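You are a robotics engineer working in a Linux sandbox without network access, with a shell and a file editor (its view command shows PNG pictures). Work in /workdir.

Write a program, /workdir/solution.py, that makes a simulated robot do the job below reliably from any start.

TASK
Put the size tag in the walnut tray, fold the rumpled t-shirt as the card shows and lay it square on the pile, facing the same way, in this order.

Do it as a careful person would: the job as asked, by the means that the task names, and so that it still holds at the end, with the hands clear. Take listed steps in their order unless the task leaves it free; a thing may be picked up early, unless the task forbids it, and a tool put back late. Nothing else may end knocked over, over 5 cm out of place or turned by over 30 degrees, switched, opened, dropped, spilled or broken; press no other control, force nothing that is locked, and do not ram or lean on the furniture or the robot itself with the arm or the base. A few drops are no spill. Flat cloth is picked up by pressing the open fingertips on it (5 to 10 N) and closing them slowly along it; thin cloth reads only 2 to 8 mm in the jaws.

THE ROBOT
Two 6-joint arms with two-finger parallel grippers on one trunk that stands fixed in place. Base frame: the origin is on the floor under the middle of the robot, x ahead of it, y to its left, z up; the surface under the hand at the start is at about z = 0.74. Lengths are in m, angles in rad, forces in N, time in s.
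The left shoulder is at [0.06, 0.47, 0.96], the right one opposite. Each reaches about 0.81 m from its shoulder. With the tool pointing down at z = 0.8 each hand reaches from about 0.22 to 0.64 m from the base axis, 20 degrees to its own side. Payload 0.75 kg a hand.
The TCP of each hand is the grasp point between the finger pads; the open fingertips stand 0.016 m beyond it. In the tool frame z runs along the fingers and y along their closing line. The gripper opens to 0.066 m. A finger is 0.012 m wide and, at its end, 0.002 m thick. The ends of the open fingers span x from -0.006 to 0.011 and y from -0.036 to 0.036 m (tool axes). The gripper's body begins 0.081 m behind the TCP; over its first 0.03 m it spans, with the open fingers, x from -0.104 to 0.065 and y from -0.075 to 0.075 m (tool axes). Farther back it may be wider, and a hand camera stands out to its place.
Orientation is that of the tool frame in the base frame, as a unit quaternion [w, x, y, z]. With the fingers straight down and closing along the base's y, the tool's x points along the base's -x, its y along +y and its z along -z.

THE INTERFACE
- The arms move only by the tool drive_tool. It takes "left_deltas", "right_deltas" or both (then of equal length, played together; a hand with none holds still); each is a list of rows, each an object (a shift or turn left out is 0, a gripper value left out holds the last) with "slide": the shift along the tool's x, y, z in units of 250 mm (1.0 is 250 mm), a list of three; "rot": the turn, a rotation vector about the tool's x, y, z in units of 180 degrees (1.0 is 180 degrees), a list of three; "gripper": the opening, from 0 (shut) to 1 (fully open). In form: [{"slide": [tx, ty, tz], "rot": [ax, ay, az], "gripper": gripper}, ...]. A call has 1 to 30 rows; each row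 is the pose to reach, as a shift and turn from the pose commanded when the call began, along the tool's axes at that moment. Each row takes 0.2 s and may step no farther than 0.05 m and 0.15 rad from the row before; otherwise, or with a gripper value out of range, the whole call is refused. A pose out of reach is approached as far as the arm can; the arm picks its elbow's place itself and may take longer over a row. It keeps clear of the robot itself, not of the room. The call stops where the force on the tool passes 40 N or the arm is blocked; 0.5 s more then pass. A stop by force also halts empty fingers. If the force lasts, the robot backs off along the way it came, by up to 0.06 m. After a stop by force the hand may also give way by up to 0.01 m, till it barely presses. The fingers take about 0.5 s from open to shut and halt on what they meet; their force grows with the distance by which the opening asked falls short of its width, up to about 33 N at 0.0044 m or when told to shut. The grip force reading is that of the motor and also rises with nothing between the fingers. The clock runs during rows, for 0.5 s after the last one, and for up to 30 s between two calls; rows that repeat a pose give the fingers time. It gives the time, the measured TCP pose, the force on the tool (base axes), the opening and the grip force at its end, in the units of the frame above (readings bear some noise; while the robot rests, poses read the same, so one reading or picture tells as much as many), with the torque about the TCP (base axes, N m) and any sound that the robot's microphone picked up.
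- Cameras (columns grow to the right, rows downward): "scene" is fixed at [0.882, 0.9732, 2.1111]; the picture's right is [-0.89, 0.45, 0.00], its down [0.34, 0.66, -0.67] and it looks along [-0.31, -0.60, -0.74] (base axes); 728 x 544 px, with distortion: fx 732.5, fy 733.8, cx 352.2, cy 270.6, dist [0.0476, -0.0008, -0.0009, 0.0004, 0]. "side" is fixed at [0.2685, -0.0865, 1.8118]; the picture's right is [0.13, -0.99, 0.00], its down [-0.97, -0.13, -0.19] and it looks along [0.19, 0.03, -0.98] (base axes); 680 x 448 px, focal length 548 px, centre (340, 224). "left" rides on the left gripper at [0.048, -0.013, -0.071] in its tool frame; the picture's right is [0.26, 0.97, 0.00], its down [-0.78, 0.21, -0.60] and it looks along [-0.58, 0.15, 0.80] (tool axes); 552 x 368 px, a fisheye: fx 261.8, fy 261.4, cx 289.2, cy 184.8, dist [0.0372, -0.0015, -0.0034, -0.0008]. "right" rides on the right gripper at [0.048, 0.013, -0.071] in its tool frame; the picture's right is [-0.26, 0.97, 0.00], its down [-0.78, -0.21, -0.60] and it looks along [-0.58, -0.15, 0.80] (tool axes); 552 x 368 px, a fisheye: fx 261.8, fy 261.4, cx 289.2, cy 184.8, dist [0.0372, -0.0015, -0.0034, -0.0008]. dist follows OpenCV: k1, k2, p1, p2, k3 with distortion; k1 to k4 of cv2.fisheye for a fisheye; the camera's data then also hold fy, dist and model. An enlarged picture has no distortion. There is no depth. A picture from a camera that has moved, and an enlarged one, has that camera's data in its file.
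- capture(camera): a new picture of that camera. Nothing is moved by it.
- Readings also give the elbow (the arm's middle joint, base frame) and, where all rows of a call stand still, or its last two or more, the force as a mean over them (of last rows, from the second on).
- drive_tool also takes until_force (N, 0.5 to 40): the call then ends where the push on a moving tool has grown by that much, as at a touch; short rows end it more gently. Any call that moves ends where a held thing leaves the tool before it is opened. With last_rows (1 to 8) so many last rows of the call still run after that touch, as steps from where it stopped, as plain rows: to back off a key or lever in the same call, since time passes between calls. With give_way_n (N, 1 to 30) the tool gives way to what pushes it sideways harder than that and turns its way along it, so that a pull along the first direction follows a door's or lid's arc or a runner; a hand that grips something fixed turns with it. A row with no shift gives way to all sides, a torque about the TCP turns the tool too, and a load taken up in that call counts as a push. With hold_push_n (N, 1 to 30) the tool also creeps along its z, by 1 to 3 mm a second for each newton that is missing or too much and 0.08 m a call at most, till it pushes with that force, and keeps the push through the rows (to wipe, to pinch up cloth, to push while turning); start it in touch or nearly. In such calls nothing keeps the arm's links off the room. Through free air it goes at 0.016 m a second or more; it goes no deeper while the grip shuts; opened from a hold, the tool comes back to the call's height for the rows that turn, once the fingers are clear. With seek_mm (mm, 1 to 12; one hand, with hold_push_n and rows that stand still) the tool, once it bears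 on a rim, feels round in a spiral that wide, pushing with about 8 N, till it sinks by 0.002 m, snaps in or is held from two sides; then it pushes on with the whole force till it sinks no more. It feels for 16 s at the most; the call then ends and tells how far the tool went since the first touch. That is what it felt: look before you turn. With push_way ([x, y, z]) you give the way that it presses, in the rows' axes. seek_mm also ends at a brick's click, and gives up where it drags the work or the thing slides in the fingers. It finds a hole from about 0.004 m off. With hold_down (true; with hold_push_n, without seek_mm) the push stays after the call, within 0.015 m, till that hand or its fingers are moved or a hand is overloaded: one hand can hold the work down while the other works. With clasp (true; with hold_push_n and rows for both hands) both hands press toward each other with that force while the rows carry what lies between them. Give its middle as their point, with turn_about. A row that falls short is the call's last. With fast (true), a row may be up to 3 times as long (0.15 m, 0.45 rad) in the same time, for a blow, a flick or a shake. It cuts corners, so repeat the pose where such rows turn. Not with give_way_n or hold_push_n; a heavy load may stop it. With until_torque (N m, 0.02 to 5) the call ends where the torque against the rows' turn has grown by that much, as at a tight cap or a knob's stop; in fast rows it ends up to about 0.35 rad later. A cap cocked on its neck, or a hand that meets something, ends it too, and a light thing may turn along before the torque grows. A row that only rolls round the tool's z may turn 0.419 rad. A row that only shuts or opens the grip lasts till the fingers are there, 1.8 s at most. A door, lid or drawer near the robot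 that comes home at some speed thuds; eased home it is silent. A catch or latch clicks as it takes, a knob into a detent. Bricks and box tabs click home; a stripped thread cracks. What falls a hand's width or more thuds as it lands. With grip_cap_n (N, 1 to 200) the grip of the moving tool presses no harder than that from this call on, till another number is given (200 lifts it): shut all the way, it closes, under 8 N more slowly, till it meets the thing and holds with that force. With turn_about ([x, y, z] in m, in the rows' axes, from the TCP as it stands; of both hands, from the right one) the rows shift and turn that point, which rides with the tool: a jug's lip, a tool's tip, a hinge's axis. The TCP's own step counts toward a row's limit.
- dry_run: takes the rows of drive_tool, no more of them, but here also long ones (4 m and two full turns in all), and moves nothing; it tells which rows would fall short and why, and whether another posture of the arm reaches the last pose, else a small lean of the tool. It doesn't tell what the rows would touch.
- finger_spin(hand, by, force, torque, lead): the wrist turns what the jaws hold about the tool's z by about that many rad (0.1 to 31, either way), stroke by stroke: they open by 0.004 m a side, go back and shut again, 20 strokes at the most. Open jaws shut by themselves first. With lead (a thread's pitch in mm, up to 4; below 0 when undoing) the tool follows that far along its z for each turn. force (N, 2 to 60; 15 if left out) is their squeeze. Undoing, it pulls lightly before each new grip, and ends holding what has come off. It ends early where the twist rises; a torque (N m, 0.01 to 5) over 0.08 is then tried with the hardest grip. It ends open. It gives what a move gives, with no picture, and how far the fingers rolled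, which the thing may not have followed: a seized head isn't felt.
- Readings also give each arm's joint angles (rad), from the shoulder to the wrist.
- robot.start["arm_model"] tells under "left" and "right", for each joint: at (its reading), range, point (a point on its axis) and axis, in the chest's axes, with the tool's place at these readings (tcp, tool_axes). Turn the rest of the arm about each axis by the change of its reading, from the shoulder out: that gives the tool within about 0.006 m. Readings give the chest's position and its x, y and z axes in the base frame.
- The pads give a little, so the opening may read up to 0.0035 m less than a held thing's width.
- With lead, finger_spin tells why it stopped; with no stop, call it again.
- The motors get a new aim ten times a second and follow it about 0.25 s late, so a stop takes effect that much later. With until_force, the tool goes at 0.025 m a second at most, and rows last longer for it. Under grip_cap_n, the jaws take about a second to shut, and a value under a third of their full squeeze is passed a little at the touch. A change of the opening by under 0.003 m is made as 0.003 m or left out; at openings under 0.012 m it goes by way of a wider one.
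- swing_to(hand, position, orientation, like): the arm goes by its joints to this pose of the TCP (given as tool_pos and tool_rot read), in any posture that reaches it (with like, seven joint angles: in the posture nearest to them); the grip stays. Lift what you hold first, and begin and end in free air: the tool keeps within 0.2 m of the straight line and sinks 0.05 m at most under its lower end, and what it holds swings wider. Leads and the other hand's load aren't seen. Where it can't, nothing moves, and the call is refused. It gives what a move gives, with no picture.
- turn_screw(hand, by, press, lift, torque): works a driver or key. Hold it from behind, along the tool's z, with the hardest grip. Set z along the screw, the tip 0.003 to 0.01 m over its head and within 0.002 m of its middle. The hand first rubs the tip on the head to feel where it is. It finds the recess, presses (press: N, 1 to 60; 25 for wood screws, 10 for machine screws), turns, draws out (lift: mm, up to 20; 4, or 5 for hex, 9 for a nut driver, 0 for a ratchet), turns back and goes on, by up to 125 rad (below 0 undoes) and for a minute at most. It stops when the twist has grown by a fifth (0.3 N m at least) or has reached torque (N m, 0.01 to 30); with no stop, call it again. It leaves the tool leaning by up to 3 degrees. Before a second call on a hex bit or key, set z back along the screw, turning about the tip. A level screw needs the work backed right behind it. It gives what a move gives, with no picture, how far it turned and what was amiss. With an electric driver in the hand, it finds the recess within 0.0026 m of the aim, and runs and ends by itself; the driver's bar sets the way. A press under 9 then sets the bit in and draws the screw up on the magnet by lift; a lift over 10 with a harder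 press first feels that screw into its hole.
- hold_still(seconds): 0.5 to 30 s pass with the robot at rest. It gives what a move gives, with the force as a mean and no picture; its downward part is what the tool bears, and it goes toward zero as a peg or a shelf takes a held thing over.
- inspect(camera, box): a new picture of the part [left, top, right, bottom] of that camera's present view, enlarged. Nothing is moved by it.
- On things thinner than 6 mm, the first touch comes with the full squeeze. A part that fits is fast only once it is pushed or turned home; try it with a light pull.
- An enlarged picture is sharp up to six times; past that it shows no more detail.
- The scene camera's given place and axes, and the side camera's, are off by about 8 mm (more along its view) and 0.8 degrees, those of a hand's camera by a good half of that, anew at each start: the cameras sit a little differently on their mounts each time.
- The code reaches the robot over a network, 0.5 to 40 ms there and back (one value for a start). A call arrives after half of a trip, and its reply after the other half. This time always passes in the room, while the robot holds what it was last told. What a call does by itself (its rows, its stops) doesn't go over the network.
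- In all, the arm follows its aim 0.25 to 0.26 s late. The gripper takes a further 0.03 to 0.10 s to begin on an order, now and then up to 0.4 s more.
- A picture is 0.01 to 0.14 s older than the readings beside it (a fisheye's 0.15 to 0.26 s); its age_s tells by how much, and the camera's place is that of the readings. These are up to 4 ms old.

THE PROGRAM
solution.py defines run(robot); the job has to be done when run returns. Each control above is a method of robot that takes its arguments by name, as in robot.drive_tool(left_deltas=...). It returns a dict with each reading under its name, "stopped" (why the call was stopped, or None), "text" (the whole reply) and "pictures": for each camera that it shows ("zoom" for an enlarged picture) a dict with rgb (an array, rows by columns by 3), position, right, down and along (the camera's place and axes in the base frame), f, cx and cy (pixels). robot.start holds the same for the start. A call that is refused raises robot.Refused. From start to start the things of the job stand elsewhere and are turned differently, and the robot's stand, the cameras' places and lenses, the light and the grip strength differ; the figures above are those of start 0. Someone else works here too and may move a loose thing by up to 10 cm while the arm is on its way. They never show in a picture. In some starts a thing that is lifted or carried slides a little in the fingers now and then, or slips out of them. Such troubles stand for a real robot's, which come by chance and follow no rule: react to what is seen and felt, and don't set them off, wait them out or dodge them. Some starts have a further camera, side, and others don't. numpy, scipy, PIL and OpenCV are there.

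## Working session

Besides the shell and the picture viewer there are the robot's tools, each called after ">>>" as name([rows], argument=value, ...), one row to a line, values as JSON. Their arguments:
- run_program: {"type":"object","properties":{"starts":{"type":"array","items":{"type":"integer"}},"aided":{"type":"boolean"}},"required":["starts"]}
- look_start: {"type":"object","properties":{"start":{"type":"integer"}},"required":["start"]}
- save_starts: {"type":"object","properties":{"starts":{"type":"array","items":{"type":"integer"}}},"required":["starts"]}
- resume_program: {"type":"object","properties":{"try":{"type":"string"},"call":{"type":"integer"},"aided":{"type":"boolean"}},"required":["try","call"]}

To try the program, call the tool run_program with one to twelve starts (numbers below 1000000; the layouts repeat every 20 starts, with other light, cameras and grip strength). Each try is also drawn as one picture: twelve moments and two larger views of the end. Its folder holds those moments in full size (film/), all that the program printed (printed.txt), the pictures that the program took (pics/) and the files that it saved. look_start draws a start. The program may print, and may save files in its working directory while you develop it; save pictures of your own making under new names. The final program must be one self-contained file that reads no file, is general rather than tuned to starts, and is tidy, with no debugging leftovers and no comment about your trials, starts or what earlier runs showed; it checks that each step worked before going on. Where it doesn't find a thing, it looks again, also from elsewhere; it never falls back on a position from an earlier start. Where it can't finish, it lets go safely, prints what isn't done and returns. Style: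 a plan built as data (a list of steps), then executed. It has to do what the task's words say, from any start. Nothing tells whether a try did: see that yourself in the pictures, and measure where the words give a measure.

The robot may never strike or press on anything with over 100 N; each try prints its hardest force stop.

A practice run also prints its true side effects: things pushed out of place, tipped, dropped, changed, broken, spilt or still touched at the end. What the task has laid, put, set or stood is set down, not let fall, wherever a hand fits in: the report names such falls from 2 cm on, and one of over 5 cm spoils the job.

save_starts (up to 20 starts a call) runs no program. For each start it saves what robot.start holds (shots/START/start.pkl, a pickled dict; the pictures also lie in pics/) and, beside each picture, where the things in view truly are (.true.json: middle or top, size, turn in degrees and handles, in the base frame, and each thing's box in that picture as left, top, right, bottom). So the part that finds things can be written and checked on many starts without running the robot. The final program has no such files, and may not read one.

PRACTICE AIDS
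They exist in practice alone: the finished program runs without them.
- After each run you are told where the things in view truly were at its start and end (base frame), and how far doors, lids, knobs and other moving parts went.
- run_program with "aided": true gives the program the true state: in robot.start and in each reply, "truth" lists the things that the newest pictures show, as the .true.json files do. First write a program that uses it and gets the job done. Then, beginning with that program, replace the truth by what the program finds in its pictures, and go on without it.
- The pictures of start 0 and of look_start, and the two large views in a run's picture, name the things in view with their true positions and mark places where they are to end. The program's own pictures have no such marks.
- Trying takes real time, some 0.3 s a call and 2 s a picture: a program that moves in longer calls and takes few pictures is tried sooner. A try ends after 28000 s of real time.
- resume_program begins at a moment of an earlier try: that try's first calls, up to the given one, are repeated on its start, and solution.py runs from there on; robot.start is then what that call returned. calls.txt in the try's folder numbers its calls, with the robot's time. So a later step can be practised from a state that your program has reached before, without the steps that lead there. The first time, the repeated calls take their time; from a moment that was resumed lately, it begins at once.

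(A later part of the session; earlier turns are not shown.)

```bash
cd /workdir/dev; cat parts/30_map.py parts/35_find.py parts/36_shirt.py; cat bench.py dig.py sh2.py
```

```text
# ---------------------------------------------------------------- the table from above


class Eye:
    """What is known of one hand camera: its free field, and the table's colour in its pictures."""

    def __init__(self, views):
        self.field = clear_field(views)
        patch = Grid((0.32, 0.6), (-0.6, 0.6), 0.01)
        samples = []
        for view in views:
            colour, seen = patch.sample(view, self.tints(view), TABLE, self.field)
            colour = colour[seen > 0.6]
            samples.append(colour[colour[:, 2] > np.percentile(colour[:, 2], 40)] if len(colour) else colour)
        self.table = np.median(np.vstack(samples), axis=0)

    @staticmethod
    def tints(view):
        """Per pixel, as logarithms: green over red, blue over green, and brightness."""
        red, green, blue = np.moveaxis(np.log(cv2.GaussianBlur(view.rgb.astype(np.float32), (0, 0), 0.7) + 8), 2, 0)
        return np.dstack([green - red, blue - green, (red + green + blue) / 3])


class Grid:
    """Square cells over a part of the table; rows run along x, columns along y."""

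    def __init__(self, xs, ys, cell=0.002):
        self.cell, self.origin = cell, vec(xs[0], ys[0])
        self.xy = np.dstack(np.meshgrid(np.arange(*xs, cell), np.arange(*ys, cell), indexing="ij"))

    @classmethod
    def around(cls, xy, radius, cell=0.002):
        return cls((xy[0] - radius, xy[0] + radius), (xy[1] - radius, xy[1] + radius), cell)

    def sample(self, view, image, z, field):
        """An image laid on the plane at height z, and how steeply each cell is seen (0: not at all)."""
        points = np.dstack([self.xy, np.full(self.xy.shape[:2], z)])
        u, v = np.moveaxis(view.pixels(points).astype(np.float32), 2, 0)
        inside = cv2.remap(field.astype(np.float32), u, v, cv2.INTER_LINEAR) > 0.99
        return cv2.remap(image, u, v, cv2.INTER_LINEAR), inside * unit(view.arm.camera(view)[0] - points)[..., 2]

    def read(self, layer, points):
        index = np.moveaxis((np.asarray(points) - self.origin) / self.cell, -1, 0)
        return ndimage.map_coordinates(layer.astype(np.float32), index.reshape(2, -1), order=1, mode="nearest").reshape(index.shape[1:])

    def opened(self, mask, radius):
        size = 2 * int(round(radius / self.cell)) + 1
        disc = cv2.getStructuringElement(cv2.MORPH_ELLIPSE, (size, size))
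        return cv2.morphologyEx(mask.astype(np.uint8), cv2.MORPH_OPEN, disc) > 0

    def distance(self, mask):
        """Signed distance to a mask's outline, positive outside."""
        outside, inside = ndimage.distance_transform_edt(~mask), ndimage.distance_transform_edt(mask)
        return np.where(mask, 0.5 - inside, outside - 0.5) * self.cell

    def blobs(self, mask, least=0.0):
        """The mask's connected parts of at least that area, largest first, their holes filled."""
        labels, count = ndimage.label(mask)
        areas = np.bincount(labels.ravel(), minlength=count + 1)[1:] * self.cell**2
        return [ndimage.binary_fill_holes(labels == i + 1) for i in np.argsort(-areas) if areas[i] >= least]

    def outline(self, mask):
        contours, _ = cv2.findContours(mask.astype(np.uint8), cv2.RETR_EXTERNAL, cv2.CHAIN_APPROX_NONE)
        return max(contours, key=len)[:, 0, ::-1] * self.cell + self.origin

    def area(self, mask):
        return mask.sum() * self.cell**2


class Chart:
    """Several views laid on one plane. Colours are given against the table's."""

    def __init__(self, grid, views, eyes, z):
        self.grid, layers, steep = grid, [], []
        for view in views:
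            eye = eyes[view.hand]
            layer, seen = grid.sample(view, eye.tints(view), z, eye.field)
            layers.append(layer - eye.table)
            steep.append(np.where(seen > 0.5, seen, 0))
        layers, steep = np.array(layers), np.array(steep)
        weights = steep**12
        self.seen = steep.max(0) > 0
        self.green, self.blue, self.light = np.moveaxis((layers * weights[..., None]).sum(0) / (weights.sum(0)[..., None] + 1e-12), 2, 0)
        self.least_green = np.where(steep > 0, layers[..., 0], np.inf).min(0)
        self.cloth = self.seen & (self.green > 0.24)
        self.footprint = self.seen & (self.least_green > 0.18)


# ---------------------------------------------------------------- finding things


class Box:
    """A rectangle on the table: its middle, the heading of its length, and its length and width."""

    def __init__(self, middle, angle, size=(0, 0)):
        self.middle, self.angle, self.size = np.asarray(middle, float), float(angle), np.asarray(size, float)

    @classmethod
    def about(cls, points):
        middle, size, degrees = cv2.minAreaRect(np.float32(points))
        angle = np.radians(degrees) + (np.pi / 2 if size[0] < size[1] else 0)
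        return cls(middle, wrap(angle, np.pi), sorted(size, reverse=True))

    @property
    def axes(self):
        return np.array([way(self.angle), way(self.angle + np.pi / 2)])

    def local(self, points):
        return (np.asarray(points) - self.middle) @ self.axes.T

    def world(self, along, across):
        return self.middle + np.stack(np.broadcast_arrays(along, across), -1) @ self.axes

    def distance(self, points):
        """Signed distance to the outline, positive outside."""
        beyond = np.abs(self.local(points)) - self.size / 2
        return np.linalg.norm(np.maximum(beyond, 0), axis=-1) + np.minimum(beyond.max(-1), 0)

    def moved(self, middle, angle=None):
        return Box(middle, self.angle if angle is None else angle, self.size)

    def rim(self):
        """The corners and the middles of the sides."""
        return self.world(*(np.array([(1, 1, 1, 0, -1, -1, -1, 0), (1, 0, -1, -1, -1, 0, 1, 1)]) * self.size[:, None] / 2))

    def near(self, other, shift, turning, period=2 * np.pi):
        return np.linalg.norm(self.middle - other.middle) < shift and abs(wrap(self.angle - other.angle, period)) < turning

    def __repr__(self):  # DEV
        return f"Box({self.middle.round(4)}, {np.degrees(self.angle):.1f}, {self.size.round(3)})"  # DEV

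    def fitted(self, outline, give=0.003):
        """This box drawn onto an outline, heedless of rounded corners and bits that stick out."""
        start = np.r_[self.middle, self.angle, self.size]
        x = least_squares(lambda x: Box(x[:2], x[2], x[3:]).distance(outline), start, loss="cauchy", f_scale=give).x
        return Box(x[:2], x[2], x[3:])


def commonest(values, width):
    values = np.asarray(values)
    near = np.abs(values[:, None] - values) < width
    return float(np.median(values[near[near.sum(1).argmax()]]))


def find_tray(chart):
    """The dark reddish square."""
    grid = chart.grid
    wood = chart.seen & (chart.green < -0.09) & (chart.light < -0.25)
    for blob in grid.blobs(grid.opened(ndimage.binary_fill_holes(wood), 0.012), 0.006):
        box = Box.about(grid.outline(blob))
        if 0.1 < box.size[1] and box.size[0] < 0.17 and grid.area(blob) > 0.75 * box.size.prod():
            return box.fitted(grid.outline(blob))
    return None


def find_pile(chart):
    """The green rectangle with a light print on it, its heading towards the collar."""
    grid = chart.grid
    found = []
    for blob in grid.blobs(grid.opened(chart.cloth, 0.002), 0.02):
        outline = grid.outline(blob)
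        box = Box.about(outline).fitted(outline)
        found.append((grid.area(blob & ~chart.cloth) - 0.1 * np.abs(box.distance(outline)).mean(), box, outline))
    if not found:
        return None
    _, box, outline = max(found, key=lambda f: f[0])
    along, across = box.local(outline).T
    ends = [(along * end > 0.35 * box.size[0]) & (np.abs(across) < 0.42 * box.size[1]) for end in (1, -1)]
    waviness = [np.std(along[end] - np.polyval(np.polyfit(across[end], along[end], 1), across[end])) for end in ends]
    return box if waviness[0] >= waviness[1] else Box(box.middle, wrap(box.angle + np.pi), box.size)


def find_tag(chart, within):
    """The light orange oblong somewhere in a mask, or None."""
    grid = chart.grid
    orange = np.float32(np.clip((-chart.blue - chart.green) / 0.1, -0.5, 1))
    look = orange + np.float32(np.clip(ndimage.grey_closing(chart.light, size=int(0.009 / grid.cell)), -1, 0.5))
    reach = int(0.065 / grid.cell)
    offsets = np.dstack(np.mgrid[-reach : reach + 1, -reach : reach + 1]) * grid.cell
    best = (0.55, None)
    for angle in np.arange(0, np.pi, np.pi / 60):
        distance = Box((0, 0), angle, TAG_SIZE).distance(offsets)
        inside, ring = (np.float32(part / part.sum()) for part in (distance < 0, (distance > 0.002) & (distance < 0.01)))
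        match = cv2.filter2D(look, -1, inside - ring) * (within & (cv2.filter2D(orange, -1, inside) > 0.3))
        index = np.unravel_index(match.argmax(), match.shape)
        if match[index] > best[0]:
            best = (match[index], Box(grid.xy[index], wrap(angle, np.pi), TAG_SIZE))
    TRACE("tag score", round(float(best[0]), 2))
    return best[1]


def find_tips(grid, mask, arm=0.035):
    """The sharp corners of a mask's outline: place, the heading into the cloth, and their angle."""
    outline = ndimage.gaussian_filter1d(grid.outline(mask), 1.0, axis=0, mode="wrap")
    steps = int(arm / grid.cell / 1.1)
    before, after = unit(np.roll(outline, steps, 0) - outline), unit(np.roll(outline, -steps, 0) - outline)
    inward = unit(before + after)
    angle = np.arccos(np.clip((before * after).sum(1), -1, 1))
    angle[grid.read(mask, outline + 0.01 * inward) < 0.5] = np.pi
    sharpest = (angle == ndimage.minimum_filter1d(angle, 2 * steps + 1, mode="wrap")) & (angle < 2.2)
    return [(outline[i], heading(inward[i]), angle[i]) for i in np.nonzero(sharpest)[0]]


def straight_edge(points):
    """The line x = slope * y + offset that most of the points lie on, and those points."""
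    x, y = np.transpose(points)
    slopes = np.arange(-0.6, 0.61, 0.02)
    offsets = [commonest(x - slope * y, 0.006) for slope in slopes]
    near = np.abs(x - np.outer(slopes, y) - np.c_[offsets]) < 0.007
    on = near[near.sum(1).argmax()]
    return np.polyfit(y[on], x[on], 1), points[on]


def find_table(chart):
    """The table's near edge as x, and its left end as y."""
    xs, ys = chart.grid.xy[:, 0, 0], chart.grid.xy[0, :, 1]
    off = chart.seen & (chart.light < -0.22)
    near = xs[(off.mean(1) > 0.7) & (xs < 0.36)].max(initial=0.17)
    return near, ys[(off[(near < xs) & (xs < 0.6)].mean(0) > 0.85) & (ys > 0.4)].min(initial=0.6)


def find_card(chart):
    """The foot of the white card that stands at the back, its heading away from the robot, or None."""
    grid = chart.grid
    paper = chart.seen & (chart.blue > 0.09) & (chart.green < 0.2) & (chart.light > -0.7) & (grid.xy[..., 0] > 0.5)
    for blob in grid.blobs(grid.opened(ndimage.binary_closing(paper, iterations=3), 0.01), 0.008):
        columns = np.nonzero(blob.any(0) & (np.abs(grid.xy[0, :, 1]) < 0.5))[0]
        if len(columns) * grid.cell > 0.2:
            (slope, offset), foot = straight_edge(grid.xy[blob.argmax(0)[columns], columns])
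            angle, y = -np.arctan(slope), (foot[:, 1].min() + foot[:, 1].max()) / 2
            return Box(vec(slope * y + offset, y) + 0.1 * way(angle), angle, (0.2, np.ptp(foot[:, 1]) / np.cos(angle) + 0.01))
    return None


# ---------------------------------------------------------------- the shirt

# The shirt's own frame: its origin is the back of the neck, "along" runs from the hem up, "across" to the left of that.
HEM, HALF_WIDTH, COLLAR_TIP = -0.415, 0.155, (0.0135, 0.054)
PRINT_MIDDLE = vec(-0.11, 0)
PRINT = [  # the signpost and its caption: along from and to, across from and to, how white
    (-0.165, -0.1455, -0.049, 0.049, 0.75),
    (-0.14, -0.132, -0.017, 0.017, 1),
    (-0.132, -0.0565, -0.004, 0.004, 1),
    (-0.1065, -0.0875, -0.0235, 0.036, 1),
    (-0.084, -0.063, -0.037, 0.0235, 1),
]


def print_model(points):
    """How white the print is at these points of the shirt's own frame."""
    along, across = np.moveaxis(points, -1, 0)
    depths = [np.minimum(np.minimum(along - a, b - along), np.minimum(across - c, d - across)) for a, b, c, d, _ in PRINT]
    return np.max([white[4] * np.clip(0.5 + depth / 0.005, 0, 1) for depth, white in zip(depths, PRINT)], axis=0)


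def find_print(chart, mask):
    """The shirt's own frame as its print tells it, how well the print matches, and how much it is distorted."""
    grid = chart.grid
    green = np.median(chart.green[mask])
    ink = np.float32(np.clip((0.85 * green - chart.green) / (0.6 * green), 0, 1) * (grid.distance(mask) < -0.006))
    ink = cv2.GaussianBlur(ink, (0, 0), 0.001 / grid.cell)
    middle = np.unravel_index(cv2.blur(ink, (int(0.12 / grid.cell),) * 2).argmax(), ink.shape)
    reach = int(0.08 / grid.cell)
    crop = tuple(slice(max(i - 2 * reach, 0), i + 2 * reach) for i in middle)
    offsets = np.dstack(np.mgrid[-reach : reach + 1, -reach : reach + 1]) * grid.cell
    best = (-np.inf, None, None)
    for angle in np.arange(0, 2 * np.pi, np.pi / 30):
        model = print_model(Box((0, 0), angle).local(offsets) + PRINT_MIDDLE)
        match = cv2.filter2D(ink[crop], -1, np.float32(model - 0.3), borderType=cv2.BORDER_CONSTANT)
        if match.max() > best[0]:
            best = (match.max(), grid.xy[crop][np.unravel_index(match.argmax(), match.shape)], angle)
    points = Grid((-0.064, 0.062), (-0.058, 0.059)).xy.reshape(-1, 2)
    model = print_model(points + PRINT_MIDDLE)
    upright = Box(best[1], best[2]).axes

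    def seen(x):
        return grid.read(ink, best[1] + 0.05 * x[:2] + points @ (np.eye(2) + x[2:].reshape(2, 2)) @ upright)

    x = least_squares(lambda x: np.r_[seen(x - 1) - model, 6 * (x[2:] - 1)], np.ones(6), diff_step=0.01, max_nfev=20).x - 1
    (a, b), (c, d) = np.eye(2) + x[2:].reshape(2, 2)
    frame = Box(best[1] + 0.05 * x[:2], wrap(best[2] + np.arctan2(b - c, a + d)))
    match = float(unit(seen(x) - seen(x).mean()) @ unit(model - model.mean()))
    return Box(frame.world(*-PRINT_MIDDLE), frame.angle), match, float(max(abs(a - 1), abs(d - 1), abs(b + c)))


class Shirt:
    """The shirt as it lies just now. Its frame is None unless the print shows."""

    def __init__(self, chart, mask):
        self.grid, self.mask, self.outline = chart.grid, mask, chart.grid.outline(mask)
        frame, self.match, self.distortion = find_print(chart, mask)
        self.frame = frame if self.match > 0.65 else None
        footprint = self.grid.blobs(self.grid.opened(chart.footprint & (self.grid.distance(mask) < 0.005), 0.002))
        self.tips = find_tips(self.grid, footprint[0] if footprint else mask)

    def __repr__(self):  # DEV
        try:  # DEV
            more = self.frame and (np.round(self.lower_edge(), 4), [round(1000 * self.extent(w)[1]) for w in (-0.08, 0, 0.08, 0.1, 0.12)])  # DEV
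        except Failed:  # DEV
            more = "narrow"  # DEV
        return f"Shirt({self.match:.2f} {self.distortion:.2f} {self.frame} {more})"  # DEV

    def covers(self, along, across):
        return bool((self.grid.read(self.mask, self.frame.world(along, across)) > 0.5).all())

    def extent(self, across):
        """From where to where the cloth reaches along the line at this distance from the middle."""
        along = np.arange(-0.5, 0.1, 0.001)
        along = along[self.grid.read(self.mask, self.frame.world(along, across)) > 0.5]
        if len(along) == 0:
            raise Failed("the shirt is not spread")
        return along[0], along[-1]

    def lower_edge(self, width=0.07):
        """The hem or fold across from the collar: its place, its slope, and how far it strays from straight."""
        across = np.linspace(-width, width, 19)
        along = np.array([self.extent(a)[0] for a in across])
        slope, place = np.polyfit(across, along, 1)
        return place, slope, np.abs(along - slope * across - place).max()

    def collar_tip(self, side):
        points, usual = self.frame.local(self.outline), vec(COLLAR_TIP[0], side * COLLAR_TIP[1])
        near = points[np.linalg.norm(points - usual, axis=1) < 0.025]
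        return near[np.argmax(near @ (1, 0.2 * side))] if len(near) else usual

    def shoulder(self, side, across):
        """A spot just inside the shoulder's edge."""
        tip = self.collar_tip(side)
        across = tip[1] + side * (across - COLLAR_TIP[1])
        return self.frame.world(min(self.extent(across)[1], tip[0] - 0.012) - 0.018, across)


"""dev wrapper: runs core.run with logging, saved views and (when aided) truth beside the estimates"""
import os, pickle, time, copy, traceback, builtins, numpy as np, cv2
import core as C
from devkit import log, Spy, startno
class S: step='start'; n=0; r=None; scene=None
def short(t):
    if t is None: return None
    if 'own_corners' in t: return f"own {t['own_corners']} neck {t['neck']} top {t['top_z']} corners {t['corners']}"
    return f"{t['centre']} yaw {t['yaw']} tilt {t.get('tilt')}"
def pack(v):
    w=copy.copy(v); w.rgb=cv2.imencode('.jpg',v.rgb,[cv2.IMWRITE_JPEG_QUALITY,96,cv2.IMWRITE_JPEG_SAMPLING_FACTOR,cv2.IMWRITE_JPEG_SAMPLING_FACTOR_444])[1]; return w
def trace(*a):
    T=S.r.T
    if a[0]=='views':
        if a[1]:
            S.n+=1; S.last=f'v{S.n:02d}_{S.step}'
            if S.step=='survey': S.pending=(S.last,a[1])
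            else: pickle.dump(([pack(v) for v in a[1]],dict(T)),open(S.last+'.pkl','wb'))
        return
    if a[0]=='survey': pickle.dump(([pack(v) for v in S.pending[1]],dict(T)),open(S.pending[0]+'.pkl','wb'))
    if a[0]=='step': S.step=a[1]
    if a[0]=='see':
        names={'tag':['size tag'],'hover':['size tag'],'tray':['walnut tray','size tag'],'pile':['top','bottom'],'shirt':['shirt'],'laid':['shirt','top']}[a[1]]
        log(*a,S.last,'| truth',*[short(T.get(n)) for n in names]); return
    log(*a)
def bench(robot,setup=None):
    T0=time.time(); S.r=Spy(robot); C.TRACE=trace; C.print=lambda *a:(log('PRINT',*a),builtins.print(*a))
    try:
        if setup: setup(startno())
        C.run(S.r)
    except Exception: log('CRASH',traceback.format_exc()); builtins.print('CRASH')
    log('real',round(time.time()-T0))
import sys,re
def clean(l):
    l=l.replace('array','').replace('np.float64','').replace('np.float32','').replace(', [0. 0.]','').replace(', [0.208 0.18 ]','').replace(', [0.09 0.04]','').replace(', [0.13 0.13]','')
    l=re.sub(r'-?\d*\.\d{4,}(e-?\d+)?',lambda m:'%.3f'%float(m[0]),l); l=re.sub(r"[()\[\]{}',:]|Box|Shirt",' ',l); return re.sub(r'\s+',' ',re.sub(r'(?<!\d)0\.','.',l)).strip()
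def digest(r,steps):
    out=[]; st=None
    for l in open(f'/workdir/runs/{r}/log.txt'):
        if l.startswith('step'): st=l.split()[1]
        if steps and st not in steps: continue
        if l.startswith('step'): out.append(f'\n {st}@{float(l.split()[2]):.0f}')
        elif l.startswith('result'): out.append('OK' if 'True' in l else 'FAIL')
        elif l.startswith('pinch'): out.append('p'+'/'.join(str(round(float(v)*1000,1)) for v in re.findall(r"': \(([\d.]+),",l)))
        elif l.startswith('draped'): out.append('d'+('' if 'True' in l else '!')+'/'.join(str(round(float(v)*1000,1)) for v in re.search(r'\[(.*?)\]',l)[1].split(',')))
        elif l.startswith('see'):
            a,t=l.split('| truth')
            if 'own' in t: t='top '+re.search(r'top ([\d.]+)',t)[1]
            out.append(clean(a[4:]+'T '+t.replace('yaw','').replace('tilt 0','')))
        elif l.startswith('tag score'): out.append('s'+l.split()[-1])
        elif l.startswith(('  note','  STOP')): out.append('<'+l.strip()[:120]+'>')
        elif l.startswith('push '): out.append(clean(l.split('goal')[0]))
        elif l.startswith(('press','poses','corners','real')): pass
        else: out.append(clean(l))
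    print(r,' '.join(out))
if __name__=='__main__':
    for k in sys.argv[3:]: digest(f'{sys.argv[1]}_start{k}',[] if sys.argv[2]=='all' else sys.argv[2].split(','))
"""sheets of the saved views of bench runs"""
import pickle,glob,sys,os,numpy as np,cv2,core as C
from cam import montage
from t_map import rgb_of,flip,pix
def load(f):
    V,T=pickle.load(open(f,'rb'))
    for v in V: v.rgb=cv2.imdecode(v.rgb,1)
    return V,T
_E={}
def eyes_of(r):
    if r not in _E:
        f=f'/workdir/runs/{r}/eyes.pk'
        if not os.path.exists(f):
            V,T=load(glob.glob(f'/workdir/runs/{r}/v01_*.pkl')[0]); pickle.dump({h:C.Eye([v for v in V if v.hand==h]) for h in C.HANDS},open(f,'wb'))
        _E[r]=pickle.load(open(f,'rb'))
    return _E[r]
def files(r,names): return [f for f in sorted(glob.glob(f'/workdir/runs/{r}/v*.pkl')) if any(n in os.path.basename(f) for n in names)]
def bright(im): return np.clip(im.astype(float)**0.85*2.6,0,255).astype(np.uint8)
def tile(r,f,g=None,z=0.745):
    V,T=load(f); g=g or C.Grid((0.17,0.72),(-0.28,0.3),0.0022); return bright(flip(rgb_of(g,V,eyes_of(r),z)))
def rows(run,ks,names,cols,g=None,z=0.745,pad=True):
    ims=[];lab=[]
    for k in ks:
        r=f'{run}_start{k}'; F=files(r,names)
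        for f in F: ims.append(tile(r,f,g,z)); lab.append(f'{k} {os.path.basename(f)[1:-4]}')
        while pad and len(ims)%cols: ims.append(np.zeros((4,4,3),np.uint8)); lab.append('')
    montage(ims,cols,'/workdir/v/a.png',lab)
def rectified(v,c,size=0.17,n=330):
    place,axes=v.arm.camera(v); d=C.unit(c-place); r=C.unit(np.cross(d,[0,0,1])); u=np.cross(d,r); a,b=np.meshgrid(np.linspace(-size,size,n),np.linspace(-size*.85,size*.85,int(n*.85)))
    p=v.pixels(c+a[...,None]*r+b[...,None]*u).astype(np.float32); return bright(cv2.remap(v.rgb,p[...,0],p[...,1],cv2.INTER_CUBIC))
def packets(run,ks,which=('lay',),cols=6):
    """each look at the packet on the pile, from above in the top shirt's true frame"""
    ims=[];lab=[]
    for k in ks:
        r=f'{run}_start{k}'
        for f in files(r,which):
            V,T=load(f)
            if 'shirt' not in T or np.linalg.norm(np.subtract(T['shirt']['centre'],T['top']['centre'])[:2])>0.09: continue
            B=C.Box(T['top']['centre'][:2],np.radians(T['top']['yaw']+90),(0.229,0.189)); g=C.Grid((-0.16,0.16),(-0.15,0.15),0.0011); g.xy=B.world(g.xy[...,0],g.xy[...,1])
            V=sorted(V,key=lambda v:-g.sample(v,v.rgb,0.795,eyes_of(r)[v.hand].field)[1][40:-40,40:-40].mean())[:1]
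            ims.append(bright(flip(rgb_of(g,V,eyes_of(r),0.795)))); lab.append(f"{k} {os.path.basename(f)[1:-4]} {T['shirt']['top_z']}")
    montage(ims,cols,'/workdir/v/a.png',lab)
if __name__=='__main__':
    if sys.argv[2]=='packets': packets(sys.argv[1],sys.argv[3:])
    else: rows(sys.argv[1],sys.argv[4:],sys.argv[2].split(','),int(sys.argv[3]))
```

```bash
cd /workdir/dev; python3 dig.py 023 fetch,pile 104 109 118 100 103 115
```

```text
023_start104 
 fetch@216 pile .562 -.342 -5.1 .211 .179 .662 -.349 -4.8 .96 v10_fetch T .567 -.344 .771 -95.0 .577 -.346 .75 -98.0 push right .562 -.342 -5.1 to .444 -.103 -17.2 pushed .002 -.003 -.007 -.007 -.009 .005 6.3 .7 .5 PRINT After trying to bring the pile within reach of both hands the pile is not to be seen. FAIL 
 fetch@248 PRINT Trying to bring the pile within reach of both hands the pile lies out of reach. pile .466 -.101 -19.3 .25 .182 .579 -.139 -16.8 .96 v13_fetch T .488 -.114 .771 -107.0 .497 -.119 .75 -109.0 OK 
 pile@291 push right .483 -.105 -18.8 to .640 -.266 -5.1 <STOPPED drive_tool 300.8 stopped in row 10 (right hand): the force on the tool passed its limit at 40 N (the readings ar> pushed -.057 .084 -.007 -.141 -.021 -.049 -4.0 -5.1 .8 pile .611 -.176 -1.4 .23 .205 .709 -.168 -1.6 .56 v16_pile T .607 -.187 .771 -96.0 .609 -.191 .75 -97.0 FAIL 
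 pile@308 PRINT Trying to put the pile back in its place the pile lies out of reach. pile .615 -.184 -2.2 .238 .21 .713 -.174 -2.6 .94 v17_pile T .607 -.187 .771 -96.0 .609 -.191 .75 -97.0 FAIL 
 pile@314 PRINT Trying to put the pile back in its place the pile lies out of reach. pile .614 -.184 -1.6 .237 .21 .712 -.173 -2.4 .94 v18_pile T .607 -.187 .771 -96.0 .609 -.191 .75 -97.0 FAIL 
 pile@319 PRINT Trying to put the pile back in its place the pile lies out of reach. pile .614 -.183 -2.1 .238 .209 .712 -.173 -2.6 .94 v19_pile T .607 -.187 .771 -96.0 .609 -.191 .75 -97.0 FAIL 
 pile@325 PRINT Trying to put the pile back in its place the pile lies out of reach. pile .615 -.184 -1.6 .237 .21 .712 -.173 -2.6 .94 v20_pile T .607 -.187 .771 -96.0 .609 -.191 .75 -97.0 FAIL 
 pile@330 PRINT Trying to put the pile back in its place the pile lies out of reach. pile .614 -.183 -2.1 .237 .209 .712 -.174 -2.8 .94 v21_pile T .607 -.187 .771 -96.0 .609 -.191 .75 -97.0 FAIL
023_start109 
 fetch@166 pile .538 -.408 -20.4 .209 .178 .634 -.441 -19.7 .96 v08_fetch T .546 -.409 .771 -110.0 .555 -.406 .75 -113.0 push right .538 -.408 -20.4 to .423 -.114 -17.2 pushed -.000 -.002 -.007 -.005 -.014 .003 6.7 1.3 -4.5 pile .490 -.122 -25.3 .209 .178 .58 -.165 -25.2 .96 v09_fetch T .496 -.124 .771 -115.0 .507 -.13 .75 -116.0 FAIL 
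 fetch@190 PRINT Trying to bring the pile within reach of both hands the pile lies out of reach. pile .494 -.121 -26.2 .21 .18 .583 -.165 -25.0 .96 v10_fetch T .496 -.124 .771 -115.0 .507 -.13 .75 -116.0 FAIL 
 fetch@196 PRINT Trying to bring the pile within reach of both hands the pile lies out of reach. pile .493 -.120 -25.6 .211 .18 .583 -.164 -25.0 .96 v11_fetch T .496 -.124 .771 -115.0 .507 -.13 .75 -116.0 FAIL 
 fetch@201 PRINT Trying to bring the pile within reach of both hands the pile lies out of reach. pile .493 -.121 -26.5 .211 .18 .583 -.165 -25.1 .96 v12_fetch T .496 -.124 .771 -115.0 .507 -.13 .75 -116.0 FAIL 
 pile@239 push right .492 -.123 -26.0 to .629 -.354 -20.4 pushed -.009 .021 -.008 .029 -.006 .019 2.6 3.9 -.8 pile .675 -.288 -14.6 .237 .218 .771 -.303 -17.3 .93 v15_pile T .668 -.284 .771 -107.0 .67 -.287 .75 -108.0 FAIL 
 pile@258 PRINT Trying to put the pile back in its place the pile lies out of reach. pile .675 -.293 -15.1 .238 .218 .771 -.306 -16.7 .95 v16_pile T .668 -.284 .771 -107.0 .67 -.287 .75 -108.0 FAIL 
 pile@264 PRINT Trying to put the pile back in its place the pile lies out of reach. pile .674 -.291 -15.7 .235 .218 .770 -.305 -17.0 .92 v17_pile T .668 -.284 .771 -107.0 .67 -.287 .75 -108.0 FAIL 
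 pile@269 PRINT Trying to put the pile back in its place the pile lies out of reach. pile .674 -.292 -15.2 .238 .218 .771 -.305 -16.7 .95 v18_pile T .668 -.284 .771 -107.0 .67 -.287 .75 -108.0 FAIL 
 pile@275 PRINT Trying to put the pile back in its place the pile lies out of reach. pile .673 -.292 -15.2 .238 .218 .769 -.306 -16.8 .93 v19_pile T .668 -.284 .771 -107.0 .67 -.287 .75 -108.0 FAIL 
 pile@280 PRINT Trying to put the pile back in its place the pile lies out of reach. pile .675 -.292 -15.1 .238 .218 .771 -.306 -16.7 .95 v20_pile T .668 -.284 .771 -107.0 .67 -.287 .75 -108.0 FAIL
023_start118 
 fetch@433 pile .473 -.418 -29.9 .21 .179 .563 -.467 -29.3 .96 v15_fetch T .477 -.421 .771 -120.0 .486 -.418 .75 -123.0 push right .473 -.418 -29.9 to .405 -.12 -17.2 pushed .000 .001 -.006 .000 -.005 .002 3.4 1.2 -2.0 pile .500 -.138 -32.4 .21 .179 .584 -.191 -31.9 .96 v16_fetch T .504 -.141 .771 -123.0 .512 -.149 .75 -123.0 FAIL 
 fetch@458 PRINT Trying to bring the pile within reach of both hands the pile lies out of reach. pile .501 -.138 -32.0 .213 .18 .585 -.191 -31.8 .96 v17_fetch T .504 -.141 .771 -123.0 .512 -.149 .75 -123.0 FAIL 
 fetch@464 PRINT Trying to bring the pile within reach of both hands the pile lies out of reach. pile .501 -.138 -31.9 .212 .179 .585 -.191 -31.7 .96 v18_fetch T .504 -.141 .771 -123.0 .512 -.149 .75 -123.0 FAIL 
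 fetch@470 PRINT Trying to bring the pile within reach of both hands the pile lies out of reach. pile .501 -.138 -32.2 .213 .179 .585 -.191 -31.8 .96 v19_fetch T .504 -.141 .771 -123.0 .512 -.149 .75 -123.0 FAIL 
 pile@578 push right .500 -.140 -32.6 to .599 -.362 -29.9 pushed -.005 .016 -.007 .029 -.002 .013 4.1 5.5 1.6 pile .647 -.328 -26.5 .202 .207 .705 -.360 -34.9 .91 v23_pile T .628 -.307 .771 -117.0 .628 -.308 .75 -117.0 FAIL 
 pile@596 PRINT Trying to put the pile back in its place the pile lies out of reach. pile .630 -.322 -27.8 .243 .21 .705 -.363 -35.7 .92 v24_pile T .628 -.307 .771 -117.0 .628 -.308 .75 -117.0 FAIL 
 pile@602 PRINT Trying to put the pile back in its place the pile lies out of reach. pile .629 -.324 -30.5 .245 .214 .705 -.363 -35.3 .95 v25_pile T .628 -.307 .771 -117.0 .628 -.308 .75 -117.0 FAIL 
 pile@608 PRINT Trying to put the pile back in its place the pile lies out of reach. pile .629 -.321 -27.2 .245 .209 .704 -.362 -35.3 .94 v26_pile T .628 -.307 .771 -117.0 .628 -.308 .75 -117.0 FAIL 
 pile@613 PRINT Trying to put the pile back in its place the pile lies out of reach. pile .630 -.324 -29.7 .245 .212 .705 -.363 -35.3 .95 v27_pile T .628 -.307 .771 -117.0 .628 -.308 .75 -117.0 FAIL 
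 pile@619 PRINT Trying to put the pile back in its place the pile lies out of reach. pile .629 -.322 -27.2 .246 .209 .705 -.363 -35.5 .95 v28_pile T .628 -.307 .771 -117.0 .628 -.308 .75 -117.0 FAIL
023_start100 
 fetch@210 pile .494 -.415 24.5 .21 .18 .586 -.371 25.1 .96 v09_fetch T .501 -.411 .771 -66.0 .508 -.404 .75 -68.0 push right .494 -.415 24.5 to .405 -.12 -17.2 pushed -.002 -.002 -.002 -.005 -.009 -.001 -4.2 -3.0 .3 pile .423 -.120 -14.9 .211 .18 .521 -.145 -14.8 .96 v10_fetch T .428 -.121 .771 -106.0 .437 -.128 .75 -106.0 OK 
 pile@313 push right .425 -.119 -15.5 to .494 -.415 24.5 pushed -.003 .010 -.008 .012 -.008 .012 5.9 5.0 .7 pile .515 -.417 23.2 .249 .207 .583 -.360 22.2 .96 v14_pile T .504 -.421 .771 -68.0 .51 -.405 .75 -68.0 OK
023_start103 
 fetch@242 pile .400 -.269 -23.2 .21 .18 .494 -.305 -22.4 .96 v11_fetch T .409 -.263 .771 -113.0 .419 -.259 .75 -115.0 push right .400 -.269 -23.2 to .405 -.12 -17.2 pushed -.003 -.005 -.002 -.009 -.012 -.010 -5.5 -4.3 2.0 pile .433 -.133 -15.1 .211 .18 .530 -.158 -15.3 .96 v12_fetch T .441 -.127 .771 -105.0 .453 -.135 .75 -106.0 FAIL 
 fetch@264 push right .433 -.133 -15.1 to .405 -.12 -17.2 pushed .004 -.012 -.004 -.021 -.013 -.013 12.2 4.2 .5 pile .386 -.120 -17.8 .212 .183 .482 -.148 -16.2 .96 v13_fetch T .392 -.117 .771 -106.0 .404 -.124 .75 -106.0 OK 
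 pile@317 push right .387 -.120 -17.8 to .400 -.269 -23.2 pushed -.009 .009 -.007 .030 -.013 -.006 6.0 8.7 -.3 pile .389 -.274 -24.9 .203 .189 .453 -.307 -27.3 .93 v16_pile T .383 -.257 .771 -114.0 .393 -.258 .75 -114.0 OK
023_start115 
 fetch@239 pile .404 -.282 -25.3 .211 .179 .497 -.323 -24.9 .96 v11_fetch T .41 -.284 .771 -115.0 .419 -.28 .75 -118.0 push right .404 -.282 -25.3 to .405 -.12 -17.2 pushed .000 .001 -.000 -.007 .001 .009 -4.9 -2.1 .7 pile .448 -.131 -15.8 .208 .178 .545 -.157 -15.7 .96 v12_fetch T .452 -.131 .771 -106.0 .462 -.137 .75 -106.0 FAIL 
 fetch@261 push right .448 -.131 -15.8 to .405 -.12 -17.2 pushed .006 -.008 -.010 -.008 -.005 .001 10.1 4.6 .9 pile .385 -.110 -20.1 .21 .181 .480 -.142 -18.3 .96 v13_fetch T .387 -.113 .771 -109.0 .397 -.12 .75 -108.0 OK 
 pile@369 push right .385 -.108 -20.3 to .404 -.282 -25.3 pushed -.004 .006 -.010 .002 -.010 .005 4.1 6.8 -.4 pile .379 -.293 -27.5 .199 .198 .421 -.346 -43.3 .82 v17_pile T .379 -.286 .771 -120.0 .392 -.279 .75 -119.0 FAIL 
 pile@389 push right .379 -.293 -27.5 to .401 -.277 -25.3 pushed -.001 .002 -.002 -.013 .005 .013 -4.7 -2.4 3.6 pile .391 -.264 -28.3 .208 .186 .447 -.314 -37.0 .92 v18_pile T .395 -.263 .771 -114.0 .4 -.269 .75 -117.0 OK
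```

```bash
cd /workdir/dev; python3 dig.py 023 fetch,pile 102 105 106 114 116 117; cat t_p.py
```

```text
023_start102 
 fetch@185 pile .422 -.305 32.1 .212 .18 .506 -.249 32.5 .96 v08_fetch T .421 -.307 .771 -59.0 .427 -.302 .75 -61.0 push right .422 -.305 32.1 to .405 -.12 -10.7 pushed -.005 -.001 -.004 -.005 -.015 .000 -1.5 -1.9 -1.9 pile .394 -.111 -9.1 .21 .182 .495 -.125 -8.1 .96 v09_fetch T .395 -.118 .771 -99.0 .403 -.128 .75 -100.0 OK 
 pile@249 push right .395 -.111 -9.6 to .422 -.305 32.1 pushed -.004 .006 -.008 .001 -.008 .000 4.0 4.9 -2.2 pile .444 -.315 31.3 .24 .215 .508 -.252 31.6 .95 v12_pile T .424 -.311 .771 -60.0 .43 -.305 .75 -62.0 FAIL 
 pile@268 push right .444 -.315 31.3 to .423 -.303 32.1 pushed .005 -.012 -.007 -.043 .011 .012 9.4 -2.0 .1 pile .440 -.311 32.9 .241 .213 .503 -.248 33.0 .96 v13_pile T .42 -.308 .771 -59.0 .428 -.304 .75 -61.0 OK
023_start105 
 fetch@192 pile .447 -.432 -19.0 .207 .177 .544 -.462 -18.2 .96 v09_fetch T .453 -.437 .771 -109.0 .461 -.434 .75 -112.0 push right .447 -.432 -19.0 to .405 -.12 -17.2 pushed -.001 -.002 -.003 -.007 -.009 .001 -3.8 -3.7 2.9 pile .451 -.130 -15.2 .207 .176 .547 -.155 -15.1 .96 v10_fetch T .456 -.134 .771 -106.0 .466 -.141 .75 -106.0 FAIL 
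 fetch@216 push right .451 -.130 -15.2 to .405 -.12 -17.2 pushed .009 -.010 -.006 -.004 . -.010 10.5 4.2 3.1 pile .389 -.118 -18.1 .206 .176 .484 -.146 -17.5 .96 v11_fetch T .393 -.121 .771 -108.0 .404 -.128 .75 -108.0 OK 
 pile@270 push right .389 -.116 -18.1 to .447 -.432 -19.0 pushed -.002 .001 -.008 .002 -.014 -.002 6.2 4.2 -3.0 pile .404 -.437 -19.5 .224 .2 .489 -.468 -25.9 .95 v14_pile T .408 -.429 .771 -113.0 .416 -.433 .75 -112.0 FAIL 
 pile@286 push right .404 -.437 -19.5 to .447 -.432 -19.0 <STOPPED drive_tool 293.4 stopped in row 4 (right hand): the force on the tool passed its limit at 40 N (the readings are> pushed -.032 -.000 -.002 .037 -.016 .007 3.1 -.4 5.3 pile .434 -.441 -21.1 .223 .2 .519 -.473 -26.9 .95 v15_pile T .436 -.433 .771 -114.0 .429 -.433 .75 -112.0 OK
023_start106 
 fetch@189 pile .378 -.362 -6.5 .209 .178 .478 -.371 -5.9 .95 v09_fetch T .387 -.363 .771 -96.0 .397 -.366 .75 -99.0 push right .378 -.362 -6.5 to .405 -.12 -17.2 pushed .000 -.002 -.002 .001 -.004 .001 -2.9 -3.3 3.1 pile .417 -.113 -15.5 .21 .18 .514 -.139 -14.5 .96 v10_fetch T .423 -.117 .771 -105.0 .432 -.124 .75 -105.0 OK 
 pile@312 push right .417 -.112 -16.1 to .378 -.362 -6.5 pushed .001 .006 -.004 .006 -.003 .005 3.4 5.3 -.1 pile .384 -.364 -9.6 .231 .209 .513 -.37 18.6 .62 v14_pile T .38 -.378 .771 -99.0 .381 -.37 .75 -106.0 OK
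023_start114 
 fetch@422 pile .478 -.274 -3.1 .21 .179 .580 -.276 -2.3 .96 v20_fetch T .485 -.272 .771 -93.0 .495 -.272 .75 -96.0 push right .478 -.274 -3.1 to .411 -.118 -17.2 pushed -.004 -.005 -.007 -.013 -.019 -.010 5.5 2.0 -2.0 pile .436 -.127 -16.8 .21 .178 .533 -.155 -16.8 .96 v21_fetch T .441 -.126 .771 -107.0 .452 -.134 .75 -107.0 OK 
 pile@480 push right .438 -.126 -17.3 to .478 -.274 -3.1 pushed -.009 .002 -.007 .015 -.022 -.019 6.4 6.3 -1.8 pile .462 -.289 -10.6 .242 .188 .551 -.288 -5.1 .95 v24_pile T .46 -.282 .771 -94.0 .473 -.282 .75 -95.0 OK
023_start116 
 fetch@204 pile .406 -.532 3.2 .209 .179 .507 -.523 4.0 .96 v09_fetch T .404 -.533 .771 -87.0 .415 -.527 .75 -89.0 push right .406 -.532 3.2 to .405 -.12 -17.2 pushed -. -.004 -.002 -.005 -.001 -.005 -2.5 -2.5 2.4 pile .438 -.129 -15.4 .209 .177 .534 -.155 -15.4 .96 v10_fetch T .433 -.131 .771 -106.0 .442 -.138 .75 -106.0 OK 
 pile@268 push right .438 -.128 -16.0 to .406 -.532 3.2 pushed .001 .003 -.007 .004 -.008 .005 6.3 .4 -4.2 pile .407 -.554 -1.4 .239 .203 .501 -.549 -1.8 .95 v13_pile T .403 -.545 .771 -90.0 .416 -.537 .75 -90.0 OK
023_start117 
 fetch@212 pile .482 -.465 -13.3 .21 .179 .581 -.486 -12.8 .96 v10_fetch T .492 -.462 .771 -103.0 .502 -.463 .75 -106.0 push right .482 -.465 -13.3 to .405 -.12 -17.2 pushed -.001 -.002 -.001 -.005 -.000 -.001 -4.4 -2.7 2.6 pile .452 -.131 -15.0 .21 .178 .549 -.155 -14.7 .96 v11_fetch T .458 -.129 .771 -105.0 .469 -.136 .75 -106.0 FAIL 
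 fetch@238 push right .452 -.131 -15.0 to .405 -.12 -17.2 pushed .011 -.012 -.008 -.025 .002 -.013 11.1 4.7 -.8 pile .391 -.116 -18.3 .209 .178 .486 -.145 -17.6 .96 v12_fetch T .395 -.114 .771 -108.0 .406 -.121 .75 -109.0 OK 
 pile@291 push right .390 -.115 -18.1 to .482 -.465 -13.3 pushed -.001 .004 -.008 -.001 -.010 -.001 5.1 2.5 -1.8 pile .426 -.466 -17.9 .234 .19 .519 -.498 -20.8 .94 v15_pile T .446 -.46 .771 -107.0 .457 -.461 .75 -107.0 FAIL 
 pile@313 push right .426 -.466 -17.9 to .482 -.465 -13.3 pushed -.002 .004 -.002 .009 -.002 .007 -6.2 .2 1.5 pile .491 -.477 -17.9 .226 .189 .586 -.508 -20.6 .95 v16_pile T .505 -.469 .771 -107.0 .5 -.467 .75 -106.0 OK
from world import *
np.set_printoptions(precision=2,suppress=True,linewidth=200)
rng=np.random.default_rng(0); w0=None
import json
for k in range(20):
    T={}
    for f in glob.glob(f'/workdir/shots/{k}/pics/*.true.json'): T.update(devkit.things(json.load(open(f))))
    home=Box(T['top']['centre'][:2],np.radians(T['top']['yaw']+90),C.PILE_SIZE) if 'top' in T else Box((0.554,-0.37),-0.17,C.PILE_SIZE)
    w0=w0 or Mock('022_start13'); sc=C.Scene(C.Body(w0)); sc.edge=EDGE[k]; sc.pile=home; out=f'{k} {home.middle} {home.angle:.2f}:'
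    c=[t for n,t in T.items() if n.startswith('foldin')]
    if c: sc.body.room['card']=(Box(c[0]['centre'][:2],np.radians(c[0]['yaw']+90),(0.16,0.43)),0.85)
    for goal,ok in ((C.laying_place(sc),lambda:C.stretch_to(sc,sc.pile)<0.732 and sc.pile.near(goal,0.035,0.22)),(home,lambda:sc.pile.near(home,0.024,0.25))):
        for i in range(6):
            try: _,hand,P,F,end=C.best_push(sc.body,sc.pile,goal)
            except C.Failed: out+=' FAIL'; break
            sc.pile=end.moved(end.middle+rng.normal(0,0.005,2),end.angle+rng.normal(0,0.04)); out+=f' {hand[0]}{np.degrees(F[0]):.0f}/{np.linalg.norm(P[1][4:]):.2f}->{(100*(sc.pile.middle-goal.middle)).round().astype(int)},{np.degrees(sc.pile.angle-goal.angle):.0f}'
            if ok(): break
        out+=' |'
    print(out)
```

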